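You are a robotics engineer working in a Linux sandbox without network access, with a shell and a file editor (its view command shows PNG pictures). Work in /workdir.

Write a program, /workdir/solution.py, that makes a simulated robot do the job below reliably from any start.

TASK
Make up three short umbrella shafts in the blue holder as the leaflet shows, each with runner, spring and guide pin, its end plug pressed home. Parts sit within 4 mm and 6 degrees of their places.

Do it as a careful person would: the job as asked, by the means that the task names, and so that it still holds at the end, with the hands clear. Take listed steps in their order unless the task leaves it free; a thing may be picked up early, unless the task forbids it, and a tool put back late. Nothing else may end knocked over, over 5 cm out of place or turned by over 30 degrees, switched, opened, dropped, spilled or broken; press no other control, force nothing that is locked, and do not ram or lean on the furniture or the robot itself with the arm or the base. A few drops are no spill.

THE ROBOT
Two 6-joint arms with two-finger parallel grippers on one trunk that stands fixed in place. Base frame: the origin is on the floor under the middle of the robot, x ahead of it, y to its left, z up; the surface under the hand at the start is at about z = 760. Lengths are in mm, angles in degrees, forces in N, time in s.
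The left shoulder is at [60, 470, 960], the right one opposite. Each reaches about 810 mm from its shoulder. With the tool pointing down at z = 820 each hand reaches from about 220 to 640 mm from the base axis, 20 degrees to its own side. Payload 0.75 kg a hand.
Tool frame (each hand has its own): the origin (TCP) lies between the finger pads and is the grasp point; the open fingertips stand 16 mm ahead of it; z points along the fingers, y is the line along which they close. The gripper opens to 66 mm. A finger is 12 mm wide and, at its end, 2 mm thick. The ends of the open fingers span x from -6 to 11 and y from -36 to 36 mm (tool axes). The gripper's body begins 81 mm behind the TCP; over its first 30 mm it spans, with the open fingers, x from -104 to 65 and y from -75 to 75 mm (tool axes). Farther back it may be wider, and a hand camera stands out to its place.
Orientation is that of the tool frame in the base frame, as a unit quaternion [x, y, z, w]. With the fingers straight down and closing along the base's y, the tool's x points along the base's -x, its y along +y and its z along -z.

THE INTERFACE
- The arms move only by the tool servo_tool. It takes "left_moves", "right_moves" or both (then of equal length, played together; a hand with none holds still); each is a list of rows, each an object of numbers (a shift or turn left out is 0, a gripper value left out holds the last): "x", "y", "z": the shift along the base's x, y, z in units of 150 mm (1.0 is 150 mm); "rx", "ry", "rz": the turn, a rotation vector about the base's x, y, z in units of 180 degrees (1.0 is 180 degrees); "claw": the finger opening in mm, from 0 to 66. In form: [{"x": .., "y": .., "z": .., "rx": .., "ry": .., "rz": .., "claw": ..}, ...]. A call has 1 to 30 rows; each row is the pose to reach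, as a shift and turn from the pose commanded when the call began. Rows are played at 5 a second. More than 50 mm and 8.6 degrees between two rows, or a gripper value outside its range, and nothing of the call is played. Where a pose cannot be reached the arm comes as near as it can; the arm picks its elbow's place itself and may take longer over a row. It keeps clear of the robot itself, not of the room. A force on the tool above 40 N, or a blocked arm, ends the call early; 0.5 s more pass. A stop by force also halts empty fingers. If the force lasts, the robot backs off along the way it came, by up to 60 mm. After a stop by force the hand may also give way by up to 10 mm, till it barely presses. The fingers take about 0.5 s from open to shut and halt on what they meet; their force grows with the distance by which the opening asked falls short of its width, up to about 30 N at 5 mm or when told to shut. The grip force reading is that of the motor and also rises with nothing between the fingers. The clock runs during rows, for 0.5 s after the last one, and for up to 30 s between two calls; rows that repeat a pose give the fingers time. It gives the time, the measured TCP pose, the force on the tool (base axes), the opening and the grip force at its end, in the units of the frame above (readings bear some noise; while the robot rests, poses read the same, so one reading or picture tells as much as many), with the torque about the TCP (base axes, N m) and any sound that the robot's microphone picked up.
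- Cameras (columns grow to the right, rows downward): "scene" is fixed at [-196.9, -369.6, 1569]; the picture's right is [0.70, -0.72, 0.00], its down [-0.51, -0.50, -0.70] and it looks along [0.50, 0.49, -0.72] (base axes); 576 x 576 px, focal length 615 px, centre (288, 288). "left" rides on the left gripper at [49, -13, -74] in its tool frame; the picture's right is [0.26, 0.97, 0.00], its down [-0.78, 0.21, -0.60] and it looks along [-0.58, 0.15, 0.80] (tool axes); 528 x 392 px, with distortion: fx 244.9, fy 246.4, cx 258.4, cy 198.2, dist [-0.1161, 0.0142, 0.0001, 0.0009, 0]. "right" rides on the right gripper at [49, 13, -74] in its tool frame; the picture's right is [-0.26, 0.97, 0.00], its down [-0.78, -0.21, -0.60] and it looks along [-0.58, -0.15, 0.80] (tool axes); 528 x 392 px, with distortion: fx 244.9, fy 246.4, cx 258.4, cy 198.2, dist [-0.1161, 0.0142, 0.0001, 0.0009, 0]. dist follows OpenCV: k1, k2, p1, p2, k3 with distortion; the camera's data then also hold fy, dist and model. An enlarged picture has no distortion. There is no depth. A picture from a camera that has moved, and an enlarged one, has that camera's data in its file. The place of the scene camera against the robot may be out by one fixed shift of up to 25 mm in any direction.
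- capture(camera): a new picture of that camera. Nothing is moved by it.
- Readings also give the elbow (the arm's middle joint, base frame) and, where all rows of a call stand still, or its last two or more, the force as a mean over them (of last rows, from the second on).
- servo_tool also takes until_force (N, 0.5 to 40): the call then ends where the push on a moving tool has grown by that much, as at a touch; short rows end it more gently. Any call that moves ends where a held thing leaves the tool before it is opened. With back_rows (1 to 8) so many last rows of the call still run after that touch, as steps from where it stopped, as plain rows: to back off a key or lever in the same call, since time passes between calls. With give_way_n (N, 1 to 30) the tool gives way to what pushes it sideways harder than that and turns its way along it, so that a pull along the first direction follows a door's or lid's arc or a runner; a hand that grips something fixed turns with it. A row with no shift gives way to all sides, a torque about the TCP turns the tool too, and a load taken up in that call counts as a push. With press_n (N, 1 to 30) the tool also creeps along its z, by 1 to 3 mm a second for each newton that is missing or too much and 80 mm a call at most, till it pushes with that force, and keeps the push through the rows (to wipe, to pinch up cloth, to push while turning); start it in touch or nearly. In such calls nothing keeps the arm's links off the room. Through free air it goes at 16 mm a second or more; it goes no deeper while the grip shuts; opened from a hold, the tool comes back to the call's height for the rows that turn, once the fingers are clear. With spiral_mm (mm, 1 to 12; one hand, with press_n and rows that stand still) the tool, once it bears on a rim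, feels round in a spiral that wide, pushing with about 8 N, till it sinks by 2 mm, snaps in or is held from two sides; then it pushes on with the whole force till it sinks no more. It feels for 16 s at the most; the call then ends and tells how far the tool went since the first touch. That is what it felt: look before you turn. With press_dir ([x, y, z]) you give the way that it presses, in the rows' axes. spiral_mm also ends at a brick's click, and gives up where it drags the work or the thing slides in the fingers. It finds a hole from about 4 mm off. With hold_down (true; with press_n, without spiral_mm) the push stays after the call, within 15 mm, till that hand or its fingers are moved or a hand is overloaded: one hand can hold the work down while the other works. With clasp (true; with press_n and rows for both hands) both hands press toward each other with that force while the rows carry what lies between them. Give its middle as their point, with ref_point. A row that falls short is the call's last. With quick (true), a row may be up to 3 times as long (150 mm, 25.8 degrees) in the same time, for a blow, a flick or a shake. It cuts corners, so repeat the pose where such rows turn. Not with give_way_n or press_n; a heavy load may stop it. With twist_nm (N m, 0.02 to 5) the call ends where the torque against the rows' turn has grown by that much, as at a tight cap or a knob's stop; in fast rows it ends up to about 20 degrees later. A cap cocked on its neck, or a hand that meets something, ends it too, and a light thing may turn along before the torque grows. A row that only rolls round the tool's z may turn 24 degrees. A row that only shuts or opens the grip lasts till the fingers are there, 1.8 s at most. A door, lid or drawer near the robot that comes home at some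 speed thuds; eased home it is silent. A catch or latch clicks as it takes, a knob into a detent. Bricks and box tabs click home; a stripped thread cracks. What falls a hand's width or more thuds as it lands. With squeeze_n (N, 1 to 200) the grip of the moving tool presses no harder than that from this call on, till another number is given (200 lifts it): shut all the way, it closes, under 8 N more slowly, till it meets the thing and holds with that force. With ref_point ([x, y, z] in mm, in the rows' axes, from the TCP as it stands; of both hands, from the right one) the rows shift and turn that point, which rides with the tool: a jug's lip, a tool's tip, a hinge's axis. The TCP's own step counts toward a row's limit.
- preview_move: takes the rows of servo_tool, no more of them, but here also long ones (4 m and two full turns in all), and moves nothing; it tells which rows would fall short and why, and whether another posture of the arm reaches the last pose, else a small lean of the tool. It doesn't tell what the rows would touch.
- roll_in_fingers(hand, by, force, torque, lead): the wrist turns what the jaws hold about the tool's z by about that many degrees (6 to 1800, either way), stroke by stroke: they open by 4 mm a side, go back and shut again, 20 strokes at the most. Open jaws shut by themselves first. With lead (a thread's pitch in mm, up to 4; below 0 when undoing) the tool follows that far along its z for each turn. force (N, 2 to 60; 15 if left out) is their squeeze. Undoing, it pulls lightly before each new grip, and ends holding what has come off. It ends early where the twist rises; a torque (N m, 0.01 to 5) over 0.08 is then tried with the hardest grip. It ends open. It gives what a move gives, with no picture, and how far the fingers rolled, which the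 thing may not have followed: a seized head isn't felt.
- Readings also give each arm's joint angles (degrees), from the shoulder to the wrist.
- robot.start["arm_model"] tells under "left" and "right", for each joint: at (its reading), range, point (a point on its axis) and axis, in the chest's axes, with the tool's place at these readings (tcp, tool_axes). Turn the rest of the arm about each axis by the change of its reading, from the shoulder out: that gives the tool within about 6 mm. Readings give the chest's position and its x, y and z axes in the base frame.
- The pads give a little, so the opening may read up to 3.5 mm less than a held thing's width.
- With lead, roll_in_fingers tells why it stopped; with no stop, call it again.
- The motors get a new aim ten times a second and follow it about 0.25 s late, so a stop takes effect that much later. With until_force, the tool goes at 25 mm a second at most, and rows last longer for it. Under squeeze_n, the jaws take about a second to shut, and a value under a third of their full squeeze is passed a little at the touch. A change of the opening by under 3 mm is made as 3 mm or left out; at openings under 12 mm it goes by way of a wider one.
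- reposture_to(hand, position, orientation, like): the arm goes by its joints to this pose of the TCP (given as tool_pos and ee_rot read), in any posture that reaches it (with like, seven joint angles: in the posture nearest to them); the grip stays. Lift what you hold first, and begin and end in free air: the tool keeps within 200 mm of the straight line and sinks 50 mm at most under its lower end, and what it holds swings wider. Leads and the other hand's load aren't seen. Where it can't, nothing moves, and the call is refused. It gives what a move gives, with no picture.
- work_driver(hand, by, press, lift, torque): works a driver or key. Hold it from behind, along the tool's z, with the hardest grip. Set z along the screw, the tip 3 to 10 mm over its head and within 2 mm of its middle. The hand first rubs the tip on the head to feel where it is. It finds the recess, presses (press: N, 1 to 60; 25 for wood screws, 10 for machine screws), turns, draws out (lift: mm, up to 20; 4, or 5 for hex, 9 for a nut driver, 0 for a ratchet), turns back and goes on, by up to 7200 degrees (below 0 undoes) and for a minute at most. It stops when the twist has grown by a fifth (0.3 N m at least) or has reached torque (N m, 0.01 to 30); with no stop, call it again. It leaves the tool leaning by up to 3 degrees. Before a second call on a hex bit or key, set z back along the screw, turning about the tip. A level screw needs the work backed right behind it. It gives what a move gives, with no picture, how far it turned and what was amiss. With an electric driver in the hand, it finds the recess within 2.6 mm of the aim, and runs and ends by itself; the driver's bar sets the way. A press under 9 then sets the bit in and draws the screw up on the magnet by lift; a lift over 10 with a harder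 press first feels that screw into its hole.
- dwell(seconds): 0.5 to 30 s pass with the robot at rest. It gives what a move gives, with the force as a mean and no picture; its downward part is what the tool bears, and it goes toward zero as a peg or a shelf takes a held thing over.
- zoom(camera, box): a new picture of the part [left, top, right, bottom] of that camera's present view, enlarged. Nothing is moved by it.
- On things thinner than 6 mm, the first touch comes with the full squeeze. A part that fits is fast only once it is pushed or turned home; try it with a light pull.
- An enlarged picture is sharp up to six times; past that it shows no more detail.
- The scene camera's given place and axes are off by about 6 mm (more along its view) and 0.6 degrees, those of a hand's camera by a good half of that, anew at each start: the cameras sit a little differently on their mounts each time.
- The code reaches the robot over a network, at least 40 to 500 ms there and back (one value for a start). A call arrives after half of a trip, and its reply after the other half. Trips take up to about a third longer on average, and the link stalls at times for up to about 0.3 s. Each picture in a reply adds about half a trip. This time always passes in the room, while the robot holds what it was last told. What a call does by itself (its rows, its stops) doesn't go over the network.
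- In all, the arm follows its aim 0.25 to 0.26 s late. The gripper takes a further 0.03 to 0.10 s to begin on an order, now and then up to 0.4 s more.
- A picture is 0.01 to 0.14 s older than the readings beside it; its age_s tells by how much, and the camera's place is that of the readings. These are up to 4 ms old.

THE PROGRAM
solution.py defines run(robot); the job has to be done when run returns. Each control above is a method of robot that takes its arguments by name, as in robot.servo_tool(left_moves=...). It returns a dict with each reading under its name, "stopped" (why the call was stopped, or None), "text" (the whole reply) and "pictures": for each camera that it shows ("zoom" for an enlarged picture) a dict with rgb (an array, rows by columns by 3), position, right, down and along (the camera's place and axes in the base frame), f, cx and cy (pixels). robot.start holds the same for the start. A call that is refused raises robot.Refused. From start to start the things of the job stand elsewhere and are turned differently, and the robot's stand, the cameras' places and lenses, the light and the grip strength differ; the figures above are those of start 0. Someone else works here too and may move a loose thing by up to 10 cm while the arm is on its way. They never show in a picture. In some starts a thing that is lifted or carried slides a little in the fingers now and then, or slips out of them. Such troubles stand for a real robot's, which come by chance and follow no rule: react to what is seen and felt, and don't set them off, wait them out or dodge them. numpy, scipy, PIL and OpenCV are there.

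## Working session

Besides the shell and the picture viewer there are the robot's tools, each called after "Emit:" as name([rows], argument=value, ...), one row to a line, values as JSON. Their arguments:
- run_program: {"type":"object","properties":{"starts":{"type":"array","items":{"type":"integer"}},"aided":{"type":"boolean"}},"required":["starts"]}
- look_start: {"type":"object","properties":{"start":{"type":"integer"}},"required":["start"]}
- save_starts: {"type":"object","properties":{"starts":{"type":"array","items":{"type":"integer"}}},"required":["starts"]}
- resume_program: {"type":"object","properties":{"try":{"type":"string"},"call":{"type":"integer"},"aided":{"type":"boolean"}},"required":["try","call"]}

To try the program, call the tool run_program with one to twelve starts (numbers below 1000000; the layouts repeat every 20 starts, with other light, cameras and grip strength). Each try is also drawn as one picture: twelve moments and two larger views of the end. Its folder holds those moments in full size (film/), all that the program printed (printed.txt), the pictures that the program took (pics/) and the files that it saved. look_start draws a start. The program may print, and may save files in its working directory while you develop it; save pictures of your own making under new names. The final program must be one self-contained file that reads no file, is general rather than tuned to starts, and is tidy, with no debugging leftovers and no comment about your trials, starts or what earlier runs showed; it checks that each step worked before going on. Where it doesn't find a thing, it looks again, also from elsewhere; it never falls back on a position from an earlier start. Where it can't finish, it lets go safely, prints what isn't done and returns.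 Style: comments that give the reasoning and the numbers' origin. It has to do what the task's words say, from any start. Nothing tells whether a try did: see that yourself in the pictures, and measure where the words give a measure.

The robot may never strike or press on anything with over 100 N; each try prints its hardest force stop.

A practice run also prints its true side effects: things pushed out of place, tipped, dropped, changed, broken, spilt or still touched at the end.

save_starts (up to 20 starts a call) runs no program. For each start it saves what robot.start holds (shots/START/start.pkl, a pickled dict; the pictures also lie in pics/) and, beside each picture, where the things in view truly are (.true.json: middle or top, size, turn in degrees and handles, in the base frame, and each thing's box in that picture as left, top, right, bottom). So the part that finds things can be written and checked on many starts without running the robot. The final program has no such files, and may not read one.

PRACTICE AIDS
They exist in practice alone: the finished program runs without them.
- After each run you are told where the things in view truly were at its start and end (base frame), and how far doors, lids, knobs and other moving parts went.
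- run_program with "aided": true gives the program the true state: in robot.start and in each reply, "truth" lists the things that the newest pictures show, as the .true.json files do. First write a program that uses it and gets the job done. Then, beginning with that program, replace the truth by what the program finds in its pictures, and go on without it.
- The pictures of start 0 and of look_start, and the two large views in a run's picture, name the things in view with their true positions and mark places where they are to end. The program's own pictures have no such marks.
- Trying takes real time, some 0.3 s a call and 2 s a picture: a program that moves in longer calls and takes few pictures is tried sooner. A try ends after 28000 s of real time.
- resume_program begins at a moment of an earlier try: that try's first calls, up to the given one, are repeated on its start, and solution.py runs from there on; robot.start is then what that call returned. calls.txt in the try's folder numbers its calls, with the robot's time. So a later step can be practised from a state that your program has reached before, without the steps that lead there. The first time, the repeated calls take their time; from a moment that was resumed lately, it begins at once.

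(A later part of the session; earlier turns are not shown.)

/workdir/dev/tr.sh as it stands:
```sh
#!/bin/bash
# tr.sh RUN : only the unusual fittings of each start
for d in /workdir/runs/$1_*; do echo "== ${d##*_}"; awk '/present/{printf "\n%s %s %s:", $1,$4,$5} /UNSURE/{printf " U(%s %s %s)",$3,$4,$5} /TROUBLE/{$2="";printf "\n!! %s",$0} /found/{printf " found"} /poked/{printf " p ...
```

Emit:
run_program(starts=[96,95,100,101,102,103,104,105,106,107,108,109])

```text
start 96: the program ran to its end; ended at 1895 s after 705 calls; force stops 0; side effects: none; picture: runs/031_start96/film.png
truly, at the start (base frame, mm): short shaft middle [256.0, 293.0, 780.0], turned -4.0 degrees; wide runner middle [307.0, 138.0, 776.0], turned -170.0 degrees; short spring middle [276.0, -140.0, 780.0], turned -13.0 degrees; white guide pin middle [432.0, -91.0, 790.0], turned -95.0 degrees; short shaft middle [293.0, 291.0, 780.0], turned -4.0 degrees; wide runner middle [313.0, 3.0, 776.0], turned -57.0 degrees; short spring middle [312.0, -148.0, 780.0], turned -13.0 degrees; white guide pin middle [428.0, -136.0, 790.0], turned -95.0 degrees; short shaft middle [329.0, 288.0, 780.0], turned -4.0 degrees; wide runner middle [370.0, -41.0, 776.0], turned -171.0 degrees; short spring middle [348.0, -156.0, 780.0], turned -13.0 degrees; white guide pin middle [424.0, -181.0, 790.0], turned -95.0 degrees; grey end plug middle [253.0, 110.0, 778.0], turned -93.0 degrees; grey end plug middle [251.0, 65.0, 778.0], turned -93.0 degrees; grey end plug middle [249.0, 20.0, 778.0], turned -93.0 degrees; wooden spring rest middle [312.0, -148.0, 771.0], turned -103.0 degrees
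truly, at the end (base frame, mm): short shaft middle [412.0, 10.0, 843.0], turned 26.0 degrees; wide runner middle [412.0, 10.0, 832.0], turned 171.0 degrees; short spring middle [411.0, 9.0, 836.0], turned -14.0 degrees; white guide pin middle [412.0, 80.0, 881.0], turned -57.0 degrees; short shaft middle [412.0, 150.0, 843.0], turned 33.0 degrees; wide runner middle [412.0, 149.0, 832.0], turned -75.0 degrees; short spring middle [412.0, 79.0, 836.0], turned -3.0 degrees; white guide pin middle [412.0, 150.0, 881.0], turned -13.0 degrees; short shaft middle [412.0, 80.0, 843.0], turned 25.0 degrees; wide runner middle [413.0, 81.0, 832.0], turned -167.0 degrees; short spring middle [413.0, 150.0, 836.0], turned 82.0 degrees; white guide pin middle [412.0, 10.0, 881.0], turned 114.0 degrees; grey end plug middle [412.0, 80.0, 920.0], turned 158.0 degrees; grey end plug middle [412.0, 10.0, 920.0], turned 120.0 degrees; grey end plug middle [412.0, 150.0, 920.0], turned 28.0 degrees; leaflet middle [488.0, 423.0, 893.0], turned -89.0 degrees
SOUND 408 heard: thud
SOUND 440 heard: thud
SOUND 478 heard: thud
SOUND 612 heard: snap
SOUND 652 heard: snap
SOUND 696 heard: snap
All three shafts are made up.

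start 95: the program ran to its end; ended at 1658 s after 732 calls; force stops 0; side effects: none; picture: runs/031_start95/film.png
truly, at the start (base frame, mm): short shaft middle [312.0, 198.0, 780.0], turned -6.0 degrees; wide runner middle [393.0, 47.0, 776.0], turned -52.0 degrees; short spring middle [307.0, -291.0, 780.0], turned -6.0 degrees; white guide pin middle [466.0, -246.0, 790.0], turned -88.0 degrees; short shaft middle [349.0, 194.0, 780.0], turned -6.0 degrees; wide runner middle [386.0, -95.0, 776.0], turned -95.0 degrees; short spring middle [344.0, -296.0, 780.0], turned -6.0 degrees; white guide pin middle [468.0, -291.0, 790.0], turned -88.0 degrees; short shaft middle [386.0, 190.0, 780.0], turned -6.0 degrees; wide runner middle [390.0, -156.0, 776.0], turned -1.0 degrees; short spring middle [381.0, -300.0, 780.0], turned -6.0 degrees; white guide pin middle [469.0, -336.0, 790.0], turned -88.0 degrees; grey end plug middle [306.0, 33.0, 769.0], turned 144.0 degrees; grey end plug middle [322.0, -70.0, 778.0], turned -90.0 degrees; grey end plug middle [315.0, -186.0, 769.0], turned -178.0 degrees; wooden plug block middle [322.0, -70.0, 768.0], turned -90.0 degrees
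truly, at the end (base frame, mm): short shaft middle [462.0, -140.0, 843.0], turned -14.0 degrees; wide runner middle [462.0, 0.0, 832.0], turned -41.0 degrees; short spring middle [463.0, -140.0, 836.0], turned 115.0 degrees; short shaft middle [462.0, -71.0, 843.0], turned 6.0 degrees; wide runner middle [462.0, -140.0, 832.0], turned 53.0 degrees; short spring middle [461.0, -71.0, 836.0], turned -42.0 degrees; white guide pin middle [462.0, -71.0, 881.0], turned 103.0 degrees; short shaft middle [462.0, -1.0, 843.0], turned 28.0 degrees; wide runner middle [462.0, -71.0, 832.0], turned 21.0 degrees; short spring middle [462.0, 0.0, 836.0], turned 29.0 degrees; grey end plug middle [462.0, -71.0, 920.0], turned 151.0 degrees; grey end plug middle [462.0, -1.0, 920.0], turned -85.0 degrees; grey end plug middle [462.0, -140.0, 920.0], turned 115.0 degrees; leaflet middle [543.0, 288.0, 893.0], turned -89.0 degrees; wooden spring rest middle [344.0, -296.0, 771.0], turned -96.0 degrees; wooden guide block middle [468.0, -291.0, 772.0], turned -89.0 degrees
SOUND 487 heard: thud
SOUND 647 heard: snap
SOUND 683 heard: snap
SOUND 724 heard: snap
All three shafts are made up.

start 100: the program ran to its end; ended at 2013 s after 873 calls; force stops 0; side effects: none; picture: runs/031_start100/film.png
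truly, at the start (base frame, mm): short shaft middle [266.0, 257.0, 780.0], turned -4.0 degrees; wide runner middle [348.0, 98.0, 776.0], turned 176.0 degrees; short spring middle [283.0, -237.0, 780.0], turned 5.0 degrees; white guide pin middle [411.0, -139.0, 790.0], turned -84.0 degrees; short shaft middle [303.0, 254.0, 780.0], turned -4.0 degrees; wide runner middle [349.0, 17.0, 776.0], turned 81.0 degrees; short spring middle [320.0, -233.0, 780.0], turned 5.0 degrees; white guide pin middle [416.0, -183.0, 790.0], turned -84.0 degrees; short shaft middle [340.0, 252.0, 780.0], turned -4.0 degrees; wide runner middle [334.0, -77.0, 776.0], turned -177.0 degrees; short spring middle [357.0, -230.0, 780.0], turned 5.0 degrees; white guide pin middle [420.0, -228.0, 790.0], turned -84.0 degrees; grey end plug middle [264.0, 119.0, 769.0], turned 133.0 degrees; grey end plug middle [308.0, 3.0, 769.0], turned -171.0 degrees; grey end plug middle [282.0, -138.0, 769.0], turned -179.0 degrees; wooden plug block middle [272.0, 30.0, 768.0], turned -90.0 degrees
truly, at the end (base frame, mm): short shaft middle [412.0, 30.0, 843.0], turned 26.0 degrees; wide runner middle [412.0, -40.0, 832.0], turned 161.0 degrees; white guide pin middle [412.0, 99.0, 881.0], turned -37.0 degrees; short shaft middle [412.0, -40.0, 843.0], turned 17.0 degrees; wide runner middle [413.0, 100.0, 832.0], turned 82.0 degrees; short spring middle [413.0, 28.0, 836.0], turned -18.0 degrees; white guide pin middle [412.0, 29.0, 881.0], turned 169.0 degrees; short shaft middle [412.0, 100.0, 843.0], turned 27.0 degrees; wide runner middle [412.0, 29.0, 832.0], turned -122.0 degrees; short spring middle [412.0, 99.0, 836.0], turned 32.0 degrees; grey end plug middle [412.0, 100.0, 920.0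], turned -149.0 degrees; grey end plug middle [412.0, -40.0, 920.0], turned -169.0 degrees; grey end plug middle [412.0, 30.0, 920.0], turned 171.0 degrees; leaflet middle [493.0, 364.0, 893.0], turned -96.0 degrees; wooden shaft rest middle [304.0, 254.0, 771.0], turned -94.0 degrees; wooden spring rest middle [320.0, -234.0, 771.0], turned -84.0 degrees
SOUND 564 heard: thud
SOUND 783 heard: snap
SOUND 825 heard: snap
SOUND 864 heard: snap
All three shafts are made up.

start 101: the program ran to its end; ended at 1977 s after 773 calls; force stops 0; side effects: none; picture: runs/031_start101/film.png
truly, at the start (base frame, mm): short shaft middle [269.0, 266.0, 780.0], turned -1.0 degrees; wide runner middle [323.0, 149.0, 776.0], turned 30.0 degrees; short spring middle [279.0, -217.0, 780.0], turned -14.0 degrees; white guide pin middle [429.0, -126.0, 790.0], turned -90.0 degrees; short shaft middle [306.0, 266.0, 780.0], turned -1.0 degrees; wide runner middle [470.0, 56.0, 776.0], turned -54.0 degrees; short spring middle [315.0, -226.0, 780.0], turned -14.0 degrees; white guide pin middle [429.0, -171.0, 790.0], turned -90.0 degrees; short shaft middle [343.0, 265.0, 780.0], turned -1.0 degrees; wide runner middle [327.0, 9.0, 776.0], turned -76.0 degrees; short spring middle [351.0, -234.0, 780.0], turned -14.0 degrees; white guide pin middle [429.0, -216.0, 790.0], turned -90.0 degrees; grey end plug middle [351.0, 74.0, 769.0], turned -6.0 degrees; grey end plug middle [341.0, 34.0, 769.0], turned -16.0 degrees; grey end plug middle [366.0, -40.0, 771.0], turned 151.0 degrees; wooden guide block middle [430.0, -171.0, 772.0], turned -90.0 degrees
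truly, at the end (base frame, mm): short shaft middle [412.0, 30.0, 843.0], turned 28.0 degrees; wide runner middle [412.0, -40.0, 832.0], turned 6.0 degrees; short spring middle [411.0, 30.0, 836.0], turned 23.0 degrees; short shaft middle [412.0, 100.0, 843.0], turned 24.0 degrees; wide runner middle [412.0, 99.0, 832.0], turned -26.0 degrees; short spring middle [413.0, -40.0, 836.0], turned -21.0 degrees; white guide pin middle [412.0, -40.0, 881.0], turned 69.0 degrees; short shaft middle [412.0, -40.0, 843.0], turned 23.0 degrees; wide runner middle [411.0, 30.0, 832.0], turned -70.0 degrees; short spring middle [412.0, 101.0, 836.0], turned 76.0 degrees; white guide pin middle [411.0, 30.0, 881.0], turned 113.0 degrees; grey end plug middle [412.0, 100.0, 920.0], turned 170.0 degrees; grey end plug middle [412.0, 30.0, 920.0], turned -15.0 degrees; grey end plug middle [412.0, -40.0, 920.0], turned -92.0 degrees; leaflet middle [493.0, 385.0, 893.0], turned -90.0 degrees; wooden shaft rest middle [307.0, 266.0, 771.0], turned -90.0 degrees
SOUND 480 heard: thud
SOUND 672 heard: snap
SOUND 713 heard: snap
SOUND 765 heard: snap
All three shafts are made up.

start 102: the program ran to its end; ended at 1917 s after 769 calls; force stops 0; side effects: none; picture: runs/031_start102/film.png
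truly, at the start (base frame, mm): short shaft middle [357.0, 220.0, 780.0], turned 1.0 degrees; wide runner middle [425.0, 31.0, 776.0], turned -107.0 degrees; short spring middle [370.0, -222.0, 780.0], turned -12.0 degrees; white guide pin middle [511.0, -190.0, 790.0], turned -85.0 degrees; short shaft middle [394.0, 221.0, 780.0], turned 1.0 degrees; wide runner middle [455.0, -57.0, 776.0], turned 64.0 degrees; short spring middle [407.0, -230.0, 780.0], turned -12.0 degrees; white guide pin middle [514.0, -234.0, 790.0], turned -85.0 degrees; short shaft middle [431.0, 221.0, 780.0], turned 1.0 degrees; wide runner middle [371.0, -126.0, 776.0], turned 81.0 degrees; short spring middle [443.0, -237.0, 780.0], turned -12.0 degrees; white guide pin middle [518.0, -279.0, 790.0], turned -85.0 degrees; grey end plug middle [404.0, 83.0, 769.0], turned 176.0 degrees; grey end plug middle [372.0, -20.0, 778.0], turned -90.0 degrees; grey end plug middle [418.0, -128.0, 769.0], turned -164.0 degrees; wooden spring rest middle [407.0, -230.0, 771.0], turned -102.0 degrees
truly, at the end (base frame, mm): short shaft middle [512.0, -20.0, 843.0], turned 25.0 degrees; wide runner middle [512.0, 50.0, 832.0], turned -110.0 degrees; short spring middle [512.0, -19.0, 836.0], turned -21.0 degrees; short shaft middle [512.0, -90.0, 843.0], turned -11.0 degrees; wide runner middle [512.0, -21.0, 832.0], turned 63.0 degrees; short spring middle [511.0, -90.0, 836.0], turned -27.0 degrees; short shaft middle [512.0, 50.0, 843.0], turned 35.0 degrees; wide runner middle [512.0, -90.0, 832.0], turned -86.0 degrees; short spring middle [512.0, 49.0, 836.0], turned 34.0 degrees; grey end plug middle [512.0, -90.0, 920.0], turned 167.0 degrees; grey end plug middle [512.0, -20.0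, 920.0], turned -83.0 degrees; grey end plug middle [512.0, 50.0, 920.0], turned -176.0 degrees; leaflet middle [590.0, 322.0, 893.0], turned -94.0 degrees; wooden spring rest middle [406.0, -230.0, 771.0], turned -102.0 degrees; wooden shaft rest middle [394.0, 221.0, 771.0], turned -89.0 degrees; wooden guide block middle [516.0, -234.0, 772.0], turned -85.0 degrees
SOUND 493 heard: thud
SOUND 529 heard: thud
SOUND 680 heard: snap
SOUND 712 heard: snap
SOUND 761 heard: snap
All three shafts are made up.

start 103: the program ran to its end; ended at 2227 s after 819 calls; force stops 0; side effects: none; picture: runs/031_start103/film.png
truly, at the start (base frame, mm): short shaft middle [266.0, 181.0, 780.0], turned 3.0 degrees; wide runner middle [345.0, 45.0, 776.0], turned -98.0 degrees; short spring middle [286.0, -328.0, 780.0], turned 8.0 degrees; white guide pin middle [444.0, -262.0, 790.0], turned -95.0 degrees; short shaft middle [303.0, 183.0, 780.0], turned 3.0 degrees; wide runner middle [349.0, -69.0, 776.0], turned -100.0 degrees; short spring middle [322.0, -323.0, 780.0], turned 8.0 degrees; white guide pin middle [439.0, -306.0, 790.0], turned -95.0 degrees; short shaft middle [340.0, 185.0, 780.0], turned 3.0 degrees; wide runner middle [402.0, -211.0, 776.0], turned -90.0 degrees; short spring middle [359.0, -318.0, 780.0], turned 8.0 degrees; white guide pin middle [435.0, -351.0, 790.0], turned -95.0 degrees; grey end plug middle [258.0, 37.0, 769.0], turned 146.0 degrees; grey end plug middle [269.0, -67.0, 778.0], turned -80.0 degrees; grey end plug middle [334.0, -167.0, 769.0], turned 167.0 degrees; wooden guide block middle [440.0, -306.0, 772.0], turned -95.0 degrees
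truly, at the end (base frame, mm): short shaft middle [412.0, -140.0, 843.0], turned -21.0 degrees; wide runner middle [412.0, -71.0, 832.0], turned -104.0 degrees; white guide pin middle [412.0, 0.0, 881.0], turned 84.0 degrees; short shaft middle [412.0, 0.0, 843.0], turned 24.0 degrees; wide runner middle [413.0, 0.0, 832.0], turned -52.0 degrees; short spring middle [412.0, -69.0, 836.0], turned -34.0 degrees; white guide pin middle [412.0, -140.0, 881.0], turned 20.0 degrees; short shaft middle [413.0, -70.0, 843.0], turned 16.0 degrees; wide runner middle [412.0, -140.0, 832.0], turned -131.0 degrees; short spring middle [412.0, -140.0, 836.0], turned -22.0 degrees; grey end plug middle [413.0, -70.0, 920.0], turned 150.0 degrees; grey end plug middle [412.0, 0.0, 920.0], turned 42.0 degrees; grey end plug middle [412.0, -140.0, 920.0], turned 129.0 degrees; leaflet middle [493.0, 285.0, 893.0], turned -90.0 degrees; wooden guide block middle [439.0, -306.0, 772.0], turned -95.0 degrees; wooden spring rest middle [322.0, -323.0, 771.0], turned -82.0 degrees
SOUND 554 heard: thud
SOUND 737 heard: snap
SOUND 773 heard: snap
SOUND 810 heard: snap
All three shafts are made up.

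start 104: the program ran to its end; ended at 1935 s after 760 calls; force stops 0; side effects: none; picture: runs/031_start104/film.png
truly, at the start (base frame, mm): short shaft middle [322.0, 335.0, 780.0], turned -1.0 degrees; wide runner middle [317.0, 199.0, 776.0], turned 86.0 degrees; short spring middle [327.0, -117.0, 780.0], turned -5.0 degrees; white guide pin middle [459.0, -65.0, 790.0], turned -82.0 degrees; short shaft middle [359.0, 335.0, 780.0], turned -1.0 degrees; wide runner middle [393.0, 127.0, 776.0], turned -104.0 degrees; short spring middle [364.0, -120.0, 780.0], turned -5.0 degrees; white guide pin middle [465.0, -109.0, 790.0], turned -82.0 degrees; short shaft middle [396.0, 334.0, 780.0], turned -1.0 degrees; wide runner middle [406.0, 7.0, 776.0], turned 59.0 degrees; short spring middle [401.0, -123.0, 780.0], turned -5.0 degrees; white guide pin middle [472.0, -154.0, 790.0], turned -82.0 degrees; grey end plug middle [396.0, 217.0, 769.0], turned -46.0 degrees; grey end plug middle [337.0, 88.0, 778.0], turned -86.0 degrees; grey end plug middle [318.0, -22.0, 769.0], turned -130.0 degrees; wooden spring rest middle [364.0, -120.0, 771.0], turned -95.0 degrees
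truly, at the end (base frame, mm): short shaft middle [462.0, 80.0, 843.0], turned 34.0 degrees; wide runner middle [462.0, 81.0, 832.0], turned -7.0 degrees; short spring middle [461.0, 81.0, 836.0], turned -9.0 degrees; short shaft middle [462.0, 10.0, 843.0], turned 27.0 degrees; wide runner middle [462.0, 150.0, 832.0], turned -131.0 degrees; short spring middle [460.0, 150.0, 836.0], turned -10.0 degrees; short shaft middle [462.0, 150.0, 843.0], turned 79.0 degrees; wide runner middle [463.0, 10.0, 832.0], turned 83.0 degrees; short spring middle [463.0, 10.0, 836.0], turned 37.0 degrees; white guide pin middle [463.0, 10.0, 881.0], turned -53.0 degrees; grey end plug middle [463.0, 10.0, 920.0], turned 166.0 degrees; grey end plug middle [462.0, 150.0, 920.0], turned 59.0 degrees; grey end plug middle [462.0, 80.0, 920.0], turned -165.0 degrees; leaflet middle [537.0, 430.0, 893.0], turned -93.0 degrees; wooden shaft rest middle [358.0, 335.0, 771.0], turned -91.0 degrees; wooden spring rest middle [364.0, -120.0, 771.0], turned -95.0 degrees
STOP stopped in row 11 (left hand): the held thing left the tool; the commanded pose is now the measured one []
Trying again: the left arm was stopped on its way.
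SOUND 461 heard: thud
SOUND 500 heard: thud
SOUND 538 heard: thud
SOUND 676 heard: snap
SOUND 715 heard: snap
SOUND 752 heard: snap
All three shafts are made up.

start 105: the program ran to its end; ended at 1652 s after 685 calls; force stops 0; side effects: none; picture: runs/031_start105/film.png
truly, at the start (base frame, mm): short shaft middle [263.0, 260.0, 780.0], turned -2.0 degrees; wide runner middle [336.0, 83.0, 776.0], turned -52.0 degrees; short spring middle [280.0, -177.0, 780.0], turned 5.0 degrees; white guide pin middle [437.0, -111.0, 790.0], turned -90.0 degrees; short shaft middle [300.0, 259.0, 780.0], turned -2.0 degrees; wide runner middle [321.0, -5.0, 776.0], turned -107.0 degrees; short spring middle [316.0, -174.0, 780.0], turned 5.0 degrees; white guide pin middle [437.0, -156.0, 790.0], turned -90.0 degrees; short shaft middle [337.0, 257.0, 780.0], turned -2.0 degrees; wide runner middle [310.0, -57.0, 776.0], turned -30.0 degrees; short spring middle [353.0, -171.0, 780.0], turned 5.0 degrees; white guide pin middle [437.0, -201.0, 790.0], turned -90.0 degrees; grey end plug middle [258.0, 140.0, 778.0], turned -81.0 degrees; grey end plug middle [265.0, 95.0, 778.0], turned -81.0 degrees; grey end plug middle [240.0, -42.0, 769.0], turned 173.0 degrees; wooden spring rest middle [316.0, -174.0, 771.0], turned -85.0 degrees
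truly, at the end (base frame, mm): short shaft middle [412.0, 100.0, 843.0], turned 31.0 degrees; wide runner middle [413.0, 100.0, 832.0], turned -103.0 degrees; short spring middle [411.0, 99.0, 836.0], turned -3.0 degrees; white guide pin middle [412.0, 99.0, 881.0], turned 156.0 degrees; short shaft middle [412.0, 30.0, 843.0], turned 25.0 degrees; wide runner middle [412.0, -40.0, 832.0], turned 56.0 degrees; short spring middle [412.0, 30.0, 836.0], turned -23.0 degrees; white guide pin middle [412.0, 30.0, 881.0], turned 145.0 degrees; short shaft middle [412.0, -40.0, 843.0], turned 23.0 degrees; wide runner middle [412.0, 30.0, 832.0], turned -3.0 degrees; short spring middle [412.0, -41.0, 836.0], turned -59.0 degrees; white guide pin middle [412.0, -40.0, 881.0], turned 90.0 degrees; grey end plug middle [412.0, 100.0, 920.0], turned -159.0 degrees; grey end plug middle [412.0, 30.0, 920.0], turned 53.0 degrees; grey end plug middle [412.0, -40.0, 920.0], turned 149.0 degrees; leaflet middle [494.0, 369.0, 893.0], turned -92.0 degrees
SOUND 605 heard: snap
SOUND 640 heard: snap
SOUND 676 heard: snap
All three shafts are made up.

start 106: the program ran to its end; ended at 2320 s after 884 calls; force stops 0; side effects: none; picture: runs/031_start106/film.png
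truly, at the start (base frame, mm): short shaft middle [256.0, 258.0, 780.0], turned -1.0 degrees; wide runner middle [470.0, 70.0, 776.0], turned 121.0 degrees; short spring middle [284.0, -233.0, 780.0], turned 17.0 degrees; white guide pin middle [437.0, -151.0, 790.0], turned -93.0 degrees; short shaft middle [293.0, 257.0, 780.0], turned -1.0 degrees; wide runner middle [351.0, 52.0, 776.0], turned -83.0 degrees; short spring middle [319.0, -221.0, 780.0], turned 17.0 degrees; white guide pin middle [435.0, -196.0, 790.0], turned -93.0 degrees; short shaft middle [330.0, 256.0, 780.0], turned -1.0 degrees; wide runner middle [395.0, -86.0, 776.0], turned 162.0 degrees; short spring middle [355.0, -210.0, 780.0], turned 17.0 degrees; white guide pin middle [433.0, -241.0, 790.0], turned -93.0 degrees; grey end plug middle [321.0, 149.0, 769.0], turned -180.0 degrees; grey end plug middle [276.0, 46.0, 778.0], turned -91.0 degrees; grey end plug middle [335.0, -16.0, 769.0], turned 71.0 degrees; wooden shaft rest middle [293.0, 257.0, 771.0], turned -91.0 degrees
truly, at the end (base frame, mm): short shaft middle [412.0, 100.0, 843.0], turned 34.0 degrees; wide runner middle [411.0, -40.0, 832.0], turned 3.0 degrees; white guide pin middle [413.0, 101.0, 881.0], turned 128.0 degrees; short shaft middle [412.0, -40.0, 843.0], turned 21.0 degrees; wide runner middle [412.0, 30.0, 832.0], turned -79.0 degrees; short shaft middle [412.0, 30.0, 843.0], turned 27.0 degrees; wide runner middle [412.0, 101.0, 832.0], turned -166.0 degrees; grey end plug middle [412.0, -40.0, 920.0], turned 160.0 degrees; grey end plug middle [412.0, 30.0, 920.0], turned 36.0 degrees; grey end plug middle [412.0, 100.0, 920.0], turned -156.0 degrees; leaflet middle [480.0, 380.0, 893.0],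 turned -88.0 degrees; wooden shaft rest middle [290.0, 257.0, 771.0], turned -91.0 degrees; wooden spring rest middle [320.0, -221.0, 771.0], turned -72.0 degrees; wooden guide block middle [437.0, -195.0, 772.0], turned -93.0 degrees; umbrella shaft middle [561.0, -300.0, 778.0], turned -78.0 degrees; umbrella shaft middle [579.0, -312.0, 779.0], turned -80.0 degrees
STOP stopped in row 5 (left hand): the held thing left the tool; the commanded pose is now the measured one []
Trying again: the shaft slipped out of the fingers.
SOUND 533 heard: thud
SOUND 600 heard: thud
SOUND 765 heard: snap
SOUND 811 heard: snap
SOUND 875 heard: snap
All three shafts are made up.

start 107: the program ran to its end; ended at 1900 s after 791 calls; force stops 0; side effects: none; picture: runs/031_start107/film.png
truly, at the start (base frame, mm): short shaft middle [281.0, 279.0, 780.0], turned -8.0 degrees; wide runner middle [478.0, 113.0, 776.0], turned 105.0 degrees; short spring middle [261.0, -191.0, 780.0], turned 8.0 degrees; white guide pin middle [432.0, -124.0, 790.0], turned -88.0 degrees; short shaft middle [317.0, 274.0, 780.0], turned -8.0 degrees; wide runner middle [333.0, -15.0, 776.0], turned -92.0 degrees; short spring middle [298.0, -186.0, 780.0], turned 8.0 degrees; white guide pin middle [433.0, -169.0, 790.0], turned -88.0 degrees; short shaft middle [354.0, 268.0, 780.0], turned -8.0 degrees; wide runner middle [266.0, -50.0, 776.0], turned 169.0 degrees; short spring middle [335.0, -180.0, 780.0], turned 8.0 degrees; white guide pin middle [435.0, -214.0, 790.0], turned -88.0 degrees; grey end plug middle [355.0, 71.0, 769.0], turned -152.0 degrees; grey end plug middle [269.0, 65.0, 778.0], turned -97.0 degrees; grey end plug middle [329.0, -86.0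, 769.0], turned 64.0 degrees; wooden plug block middle [269.0, 65.0, 768.0], turned -97.0 degrees
truly, at the end (base frame, mm): short shaft middle [412.0, -40.0, 843.0], turned 26.0 degrees; wide runner middle [413.0, 99.0, 832.0], turned 87.0 degrees; white guide pin middle [412.0, 100.0, 881.0], turned 165.0 degrees; short shaft middle [412.0, 100.0, 843.0], turned 31.0 degrees; wide runner middle [413.0, 29.0, 832.0], turned -94.0 degrees; white guide pin middle [413.0, -40.0, 881.0], turned 81.0 degrees; short shaft middle [412.0, 30.0, 843.0], turned 27.0 degrees; wide runner middle [412.0, -41.0, 832.0], turned 23.0 degrees; short spring middle [412.0, 29.0, 836.0], turned -33.0 degrees; grey end plug middle [412.0, -40.0, 920.0], turned 176.0 degrees; grey end plug middle [412.0, 30.0, 920.0], turned 137.0 degrees; grey end plug middle [412.0, 100.0, 920.0], turned 145.0 degrees; leaflet middle [492.0, 370.0, 893.0], turned -91.0 degrees; wooden shaft rest middle [317.0, 274.0, 771.0], turned -98.0 degrees; umbrella shaft middle [561.0, -300.0, 778.0], turned -78.0 degrees; umbrella shaft middle [579.0, -312.0, 779.0], turned -80.0 degrees
Trying again: the runner is not where it was last seen.
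SOUND 683 heard: snap
SOUND 726 heard: snap
SOUND 782 heard: snap
All three shafts are made up.

start 108: the program ran to its end; ended at 1700 s after 752 calls; force stops 0; side effects: none; picture: runs/031_start108/film.png
truly, at the start (base frame, mm): short shaft middle [269.0, 296.0, 780.0], turned -1.0 degrees; wide runner middle [342.0, 80.0, 776.0], turned -179.0 degrees; short spring middle [253.0, -203.0, 780.0], turned 1.0 degrees; white guide pin middle [426.0, -143.0, 790.0], turned -102.0 degrees; short shaft middle [306.0, 296.0, 780.0], turned -1.0 degrees; wide runner middle [336.0, 33.0, 776.0], turned -91.0 degrees; short spring middle [290.0, -202.0, 780.0], turned 1.0 degrees; white guide pin middle [417.0, -187.0, 790.0], turned -102.0 degrees; short shaft middle [343.0, 295.0, 780.0], turned -1.0 degrees; wide runner middle [333.0, -23.0, 776.0], turned 119.0 degrees; short spring middle [327.0, -201.0, 780.0], turned 1.0 degrees; white guide pin middle [408.0, -231.0, 790.0], turned -102.0 degrees; grey end plug middle [350.0, 185.0, 769.0], turned 15.0 degrees; grey end plug middle [261.0, 66.0, 778.0], turned -93.0 degrees; grey end plug middle [340.0, -81.0, 769.0], turned 178.0 degrees; wooden spring rest middle [290.0, -202.0, 771.0], turned -89.0 degrees
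truly, at the end (base frame, mm): short shaft middle [412.0, 99.0, 843.0], turned 28.0 degrees; wide runner middle [413.0, 99.0, 832.0], turned 162.0 degrees; white guide pin middle [412.0, 100.0, 881.0], turned 166.0 degrees; short shaft middle [412.0, -40.0, 843.0], turned 19.0 degrees; wide runner middle [412.0, 29.0, 832.0], turned -89.0 degrees; short spring middle [412.0, -39.0, 836.0], turned -27.0 degrees; white guide pin middle [412.0, 30.0, 881.0], turned 64.0 degrees; short shaft middle [412.0, 30.0, 843.0], turned 26.0 degrees; wide runner middle [412.0, -39.0, 832.0], turned -71.0 degrees; short spring middle [412.0, 29.0, 836.0], turned -20.0 degrees; white guide pin middle [412.0, -39.0, 881.0], turned 62.0 degrees; grey end plug middle [412.0, 99.0, 920.0], turned 179.0 degrees; grey end plug middle [412.0, -40.0, 920.0], turned 19.0 degrees; grey end plug middle [412.0, 30.0, 920.0], turned -172.0 degrees; leaflet middle [493.0, 370.0, 893.0], turned -90.0 degrees; wooden shaft rest middle [306.0, 296.0, 771.0], turned -91.0 degrees
Trying again: the runner is not where it was last seen.
SOUND 473 heard: thud
SOUND 667 heard: snap
SOUND 705 heard: snap
SOUND 744 heard: snap
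All three shafts are made up.

start 109: the program ran to its end; ended at 1694 s after 719 calls; force stops 0; side effects: none; picture: runs/031_start109/film.png
truly, at the start (base frame, mm): short shaft middle [332.0, 278.0, 780.0], turned 1.0 degrees; wide runner middle [389.0, 59.0, 776.0], turned 29.0 degrees; short spring middle [327.0, -205.0, 780.0], turned 20.0 degrees; white guide pin middle [469.0, -167.0, 790.0], turned -93.0 degrees; short shaft middle [369.0, 278.0, 780.0], turned 1.0 degrees; wide runner middle [404.0, 135.0, 776.0], turned -172.0 degrees; short spring middle [362.0, -193.0, 780.0], turned 20.0 degrees; white guide pin middle [467.0, -212.0, 790.0], turned -93.0 degrees; short shaft middle [406.0, 279.0, 780.0], turned 1.0 degrees; wide runner middle [383.0, -26.0, 776.0], turned 118.0 degrees; short spring middle [397.0, -180.0, 780.0], turned 20.0 degrees; white guide pin middle [464.0, -257.0, 790.0], turned -93.0 degrees; grey end plug middle [315.0, 137.0, 769.0], turned -165.0 degrees; grey end plug middle [322.0, 30.0, 778.0], turned -90.0 degrees; grey end plug middle [294.0, -68.0, 769.0], turned -146.0 degrees; wooden spring rest middle [362.0, -193.0, 771.0], turned -70.0 degrees
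truly, at the end (base frame, mm): short shaft middle [462.0, -40.0, 843.0], turned 15.0 degrees; wide runner middle [463.0, 30.0, 832.0], turned 21.0 degrees; short spring middle [462.0, -40.0, 836.0], turned -1.0 degrees; short shaft middle [462.0, 30.0, 843.0], turned 27.0 degrees; wide runner middle [463.0, 100.0, 832.0], turned 135.0 degrees; short spring middle [463.0, 31.0, 836.0], turned 27.0 degrees; white guide pin middle [463.0, 99.0, 881.0], turned 27.0 degrees; short shaft middle [462.0, 99.0, 843.0], turned 28.0 degrees; wide runner middle [463.0, -39.0, 832.0], turned 141.0 degrees; short spring middle [463.0, 99.0, 836.0], turned 6.0 degrees; white guide pin middle [462.0, -40.0, 881.0], turned 92.0 degrees; grey end plug middle [462.0, -40.0, 920.0], turned 172.0 degrees; grey end plug middle [462.0, 30.0, 920.0], turned -71.0 degrees; grey end plug middle [462.0, 99.0, 920.0], turned 168.0 degrees; leaflet middle [543.0, 385.0, 893.0], turned -90.0 degrees; wooden shaft rest middle [369.0, 278.0, 771.0], turned -89.0 degrees
SOUND 392 heard: thud
SOUND 636 heard: snap
SOUND 671 heard: snap
SOUND 710 heard: snap
All three shafts are made up.
```

```bash
cd /workdir/dev; ./tr.sh 031 | cut -c1-230; echo; grep -B6 -A8 TROUBLE /workdir/runs/031_start104/say.txt | cut -c1-150; echo; grep -B3 -A8 TROUBLE /workdir/runs/031_start106/say.txt | cut -c1-150; echo; awk '/present spring/,/present end plug/' /workdir/runs/031_start106/say.txt | grep -E 'present|led |rest' | grep -v settled | cut -c1-120
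```

```text
== start100
113 end plug: shift 4.3
135 shaft 0: p-2.1 p-2.5 p-1.8 p-1.6 p-0.9 p-5.8 l-25.7 R0.71@-27.4
288 runner 0: p-5.1 p0.9 p-6.9 l-23.2 p-23.5 p-24.4 p-24.6 p-24.4 p-23.5 p-22.0 p-21.9 p-23.3 R0.65@-101.8
447 runner 2: p-5.9 l-22.9 p-28.0 l-43.0 l-57.7 l-73.0 l-88.1 l-100.9 R0.80@-102.2
655 guide pin: p-2.1 p-4.6 l-17.9 p-23.5 l-33.8 R0.41@-45.0
== start101
138 end plug: shift 4.7
229 shaft 2: p-3.6 p-3.0 p-7.3 l-27.7 R0.93@-27.4
357 runner 2: p-8.4 l-20.9 p-28.5 l-40.1 l-53.5 l-54.1 R0.84@-103.1
572 guide pin: p-4.1 l-17.9 p-25.0 l-37.9 R0.39@-17.1
== start102
168 shaft 2: p-2.6 p-3.4 p-5.2 l-27.5 R0.89@-28.0
266 runner 1: p-3.8 l-23.4 p-23.5 p-24.0 p-24.2 p-24.1 p-22.6 p-21.4 p-27.6 l-36.7 R0.80@-102.7
725 end plug: p-2.6 p-7.3 s25 s30 R0.91@-8.4
== start103
124 shaft 0: p-2.4 p-1.6 p-4.6 l-26.8 R0.69@-28.0
183 shaft 1: p-3.7 p-3.2 p-5.8 l-27.5 R0.76@-27.7
246 shaft 2: p-3.4 p-5.1 l-27.5 R0.90@-28.1
339 runner 1: p-3.4 p-5.2 l-31.4 l-45.0 l-62.1 l-76.5 l-91.7 l-101.5 R0.79@-102.0
403 runner 2: p-4.9 l-23.3 p-31.7 l-47.1 l-63.0 l-78.0 l-92.8 l-98.8 R0.73@-102.0
651 guide pin: p-6.2 l-17.8 p-24.5 l-34.9 R0.21@-45.2
== start104
154 shaft 1: p-2.7 p-2.3 p-3.1 p-4.8 l-28.0 R0.89@-28.0
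!! 222  TROUBLE the left arm was stopped on its way found
239 shaft 2: shift 9.3 p-3.6 p-3.0 p-3.8 p-2.4 p-5.3 l-27.9 R0.79@-28.1
334 runner 1: p-5.9 l-23.3 p-23.6 p-23.6 p-29.1 l-42.8 l-57.9 l-71.9 l-87.0 l-101.2 R0.72@-101.6
== start105
480 guide pin: p-3.3 l-17.8 p-24.2 l-37.6 R0.46@-45.5
524 guide pin: p-2.3 l-20.7 p-24.7 l-37.7 R0.23@-45.0
== start106
127 shaft 0: p-3.0 p-2.8 p-2.4 p-2.9 p-6.9 l-27.2 R0.69@-27.4
!! 278  TROUBLE the shaft slipped out of the fingers found
542 spring 2: p-1.5 p-4.4 l-15.5 p-17.3 p-19.9 l-22.7 l-36.5 l-42.8 R0.24@-108.0
== start107
146 shaft 0: p-2.2 p-6.9 l-27.1 R0.80@-27.3
!! 307  TROUBLE the runner is not where it was last seen found
325 runner 1: p-6.2 l-23.4 p-24.9 p-29.9 l-44.8 l-59.4 l-76.6 l-93.2 l-101.6 R0.70@-101.8
462 spring 1: p-1.9 p-3.6 l-24.2 l-40.2 l-44.2 R0.16@-104.4
571 guide pin: p-6.9 l-18.2 p-24.8 l-40.6 R0.32@-46.9
== start108
95 shaft 0: p-3.5 p-5.8 l-27.7 R0.75@-27.2
186 shaft 2: p-2.6 p-2.4 p-2.6 p-7.0 l-27.9 R0.93@-27.8
246 runner 0: p-7.0 l-23.9 p-29.5 l-43.5 l-58.1 l-74.3 l-91.3 l-101.3 R0.73@-101.9
!! 294  TROUBLE the runner is not where it was last seen found
312 runner 1: p-8.8 l-23.9 p-30.2 l-44.0 l-60.3 l-79.1 l-96.0 l-101.7 R0.78@-101.8
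600 guide pin: p-3.9 l-18.1 p-24.6 l-35.7 R0.32@-43.0
== start109
94 shaft 0: p-2.5 p-3.0 p-7.6 l-26.4 R0.85@-27.4
180 shaft 2: p-3.0 p-3.8 p-4.2 p-6.0 l-27.8 R0.94@-27.8
275 runner 1: p-6.3 l-23.0 p-26.9 l-32.5 l-45.6 l-62.5 l-77.6 l-92.5 l-100.9 R0.76@-101.5
474 guide pin: p-4.6 l-18.1 p-22.8 l-34.3 R0.41@-46.0
530 guide pin: p-1.3 p-5.3 l-17.6 p-22.9 l-36.0 R0.37@-44.1
== start95
138 shaft 1: p-2.5 p-6.2 l-27.8 R0.73@-27.5
176 shaft 2: p-3.7 p-2.6 p-4.7 l-27.7 R0.94@-27.7
240 runner 0: p-7.4 l-23.6 p-28.0 l-42.3 l-56.3 l-70.7 l-87.8 l-101.4 R0.60@-101.5
326 runner 2: p-6.8 l-23.6 p-23.4 p-23.7 p-27.0 l-41.0 l-54.6 l-68.2 l-83.9 l-98.4 R0.74@-101.5
== start96
139 shaft 1: p-2.7 p-3.2 p-2.1 p-2.2 p-6.4 l-26.8 R0.92@-28.2
197 shaft 2: p-3.2 p-3.0 p-2.7 p-3.0 p-7.0 l-26.8 R0.91@-28.5
260 runner 0: p-3.3 l-23.7 p-27.4 l-47.0 l-61.7 l-77.6 l-94.2 l-101.5 R0.71@-101.1

197 593s    poked [-0.4,0.6] -4.8
199 594s    v67 69/60 85/87 moved [0.1,0.0,-0.2] [0.0,-0.0] mouth [-0.0,-0.0] off [-0.4,0.6] -4.9
200 596s    slid [0.0,0.3] -15.8 [1.5,-2.7,-2.0]
201 598s    led [0.3,0.1] -28.0 [1.5,-5.5,-2.1]
205 603s    rest v69 93/84 0.89 144.0 -28.0
212 623s present shaft 2 [-66.7,255.4,20.9] [-0.0,-1.0,0.0] 1.2 left
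222 644s TROUBLE the left arm was stopped on its way
234 670s found shaft [-56.7,231.8,14.5] [0.3,-1.0,-0.1]
239 687s present shaft 2 [-56.7,231.8,14.3] [0.3,-1.0,-0.1] 3.6 left
239 745s   shift 9.3
252 788s    v82 100/70 86/84 moved [-0.1,-0.0,-0.3] [0.2,0.3] mouth [0.0,0.0] off [-0.8,-0.2] 17.8
255 791s    v84 82/69 86/93 moved [-0.3,-0.1,-0.1] [-0.0,0.0] mouth [0.0,0.0] off [-0.2,-0.7] 5.6
256 792s    settled [0.1,-0.3] 3.5 aim [0.0,0.0]
257 793s    poked [0.5,0.3] -3.6
259 795s    v86 81/67 87/88 moved [-0.5,0.1,-0.3] [-0.0,0.9] mouth [0.0,-0.0] off [0.1,0.4] -3.9

260 711s    led [-0.2,-0.6] -26.4 [2.4,-2.0,-0.8]
264 716s    rest v74 89/92 0.90 102.2 -27.8
270 731s present shaft 2 [-157.7,227.9,20.8] [-0.0,-1.0,0.0] 0.6 left
278 744s TROUBLE the shaft slipped out of the fingers
290 768s found shaft [-158.0,229.4,20.8] [-0.0,-1.0,-0.0]
295 784s present shaft 2 [-158.4,229.1,20.8] [-0.0,-1.0,-0.0] 0.7 left
307 809s    v87 95/69 85/90 moved [-0.9,0.3,-0.3] [0.3,0.4] mouth [-0.0,0.0] off [-1.1,-0.2] 16.9
310 812s    v89 91/63 84/89 moved [0.3,-0.1,0.0] [-0.0,-0.1] mouth [-0.0,0.0] off [0.6,-1.2] 6.9
311 814s    settled [0.0,0.1] 4.1 aim [0.0,0.0]
312 815s    poked [-0.4,1.0] -6.0
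314 817s    v91 85/55 86/85 moved [-0.2,0.0,-0.3] [-0.1,0.8] mouth [-0.0,-0.0] off [-0.4,1.0] -6.3
315 819s    slid [0.1,0.9] -15.3 [0.9,-2.1,-1.0]

466 1088s present spring 0 [-92.2,-249.8,18.9] [0.3,-1.0,-0.0] 0.1 right
493 1144s    led [-0.6,0.1] -25.3 [2.0,1.4,-2.0]
494 1146s    led [-0.6,-0.3] -40.8 [-1.3,-2.8,-2.0]
495 1149s    led [-0.0,-1.2] -47.1 [-2.9,-6.4,-0.7]
499 1154s    rest v137 22/4 0.13 -21.0 -103.6
506 1171s present spring 1 [-58.1,-240.0,18.6] [0.3,-1.0,-0.0] 0.1 right
530 1222s    led [0.3,0.6] -22.1 [1.6,5.3,0.4]
531 1224s    led [1.1,-0.8] -35.9 [-1.9,-5.6,-1.9]
532 1226s    led [0.3,0.8] -44.7 [0.1,0.5,-1.2]
536 1230s    rest v148 27/13 0.20 -19.9 -50.0
542 1245s present spring 2 [-127.2,-261.6,19.0] [-0.3,1.0,-0.0] 0.4 right
576 1307s    led [0.2,2.0] -15.5 [0.8,1.9,0.5]
597 1344s    led [-1.1,0.9] -22.7 [1.6,3.1,-0.3]
598 1347s    led [-0.2,0.5] -36.5 [1.8,2.9,-2.5]
599 1349s    led [0.4,0.6] -42.8 [0.2,1.9,-0.2]
603 1353s    rest v161 22/26 0.24 -5.8 -108.0
608 1368s present guide pin 0 [20.6,-270.5,30.7] [-0.0,0.0,1.0] 0.0 right
641 1431s    led [0.0,-0.1] -26.0 [-0.5,-0.8,-1.9]
642 1434s    led [-0.5,0.1] -34.3 [-2.7,-5.1,-1.1]
646 1438s    rest v172 52/28 0.40 4.2 -48.4
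653 1454s present guide pin 1 [22.5,-225.9,31.6] [-0.0,0.0,1.0] 0.0 right
685 1502s    led [-0.4,-0.6] -28.0 [-2.0,-3.7,-1.2]
686 1505s    led [-1.1,0.5] -39.3 [-0.9,-4.6,-2.3]
690 1509s    rest v183 52/11 0.32 0.8 -45.7
696 1525s present guide pin 2 [25.9,-180.4,31.0] [0.0,0.0,1.0] 0.3 right
729 1581s    led [-0.2,-0.1] -27.7 [2.3,4.8,0.2]
730 1584s    led [-0.3,-1.7] -36.2 [-3.3,-7.1,-2.0]
734 1589s    rest v194 16/35 0.26 -2.0 -45.7
741 1608s present end plug 0 [-91.8,119.8,9.0] [-0.0,1.0,-0.0] 1.8 left
```

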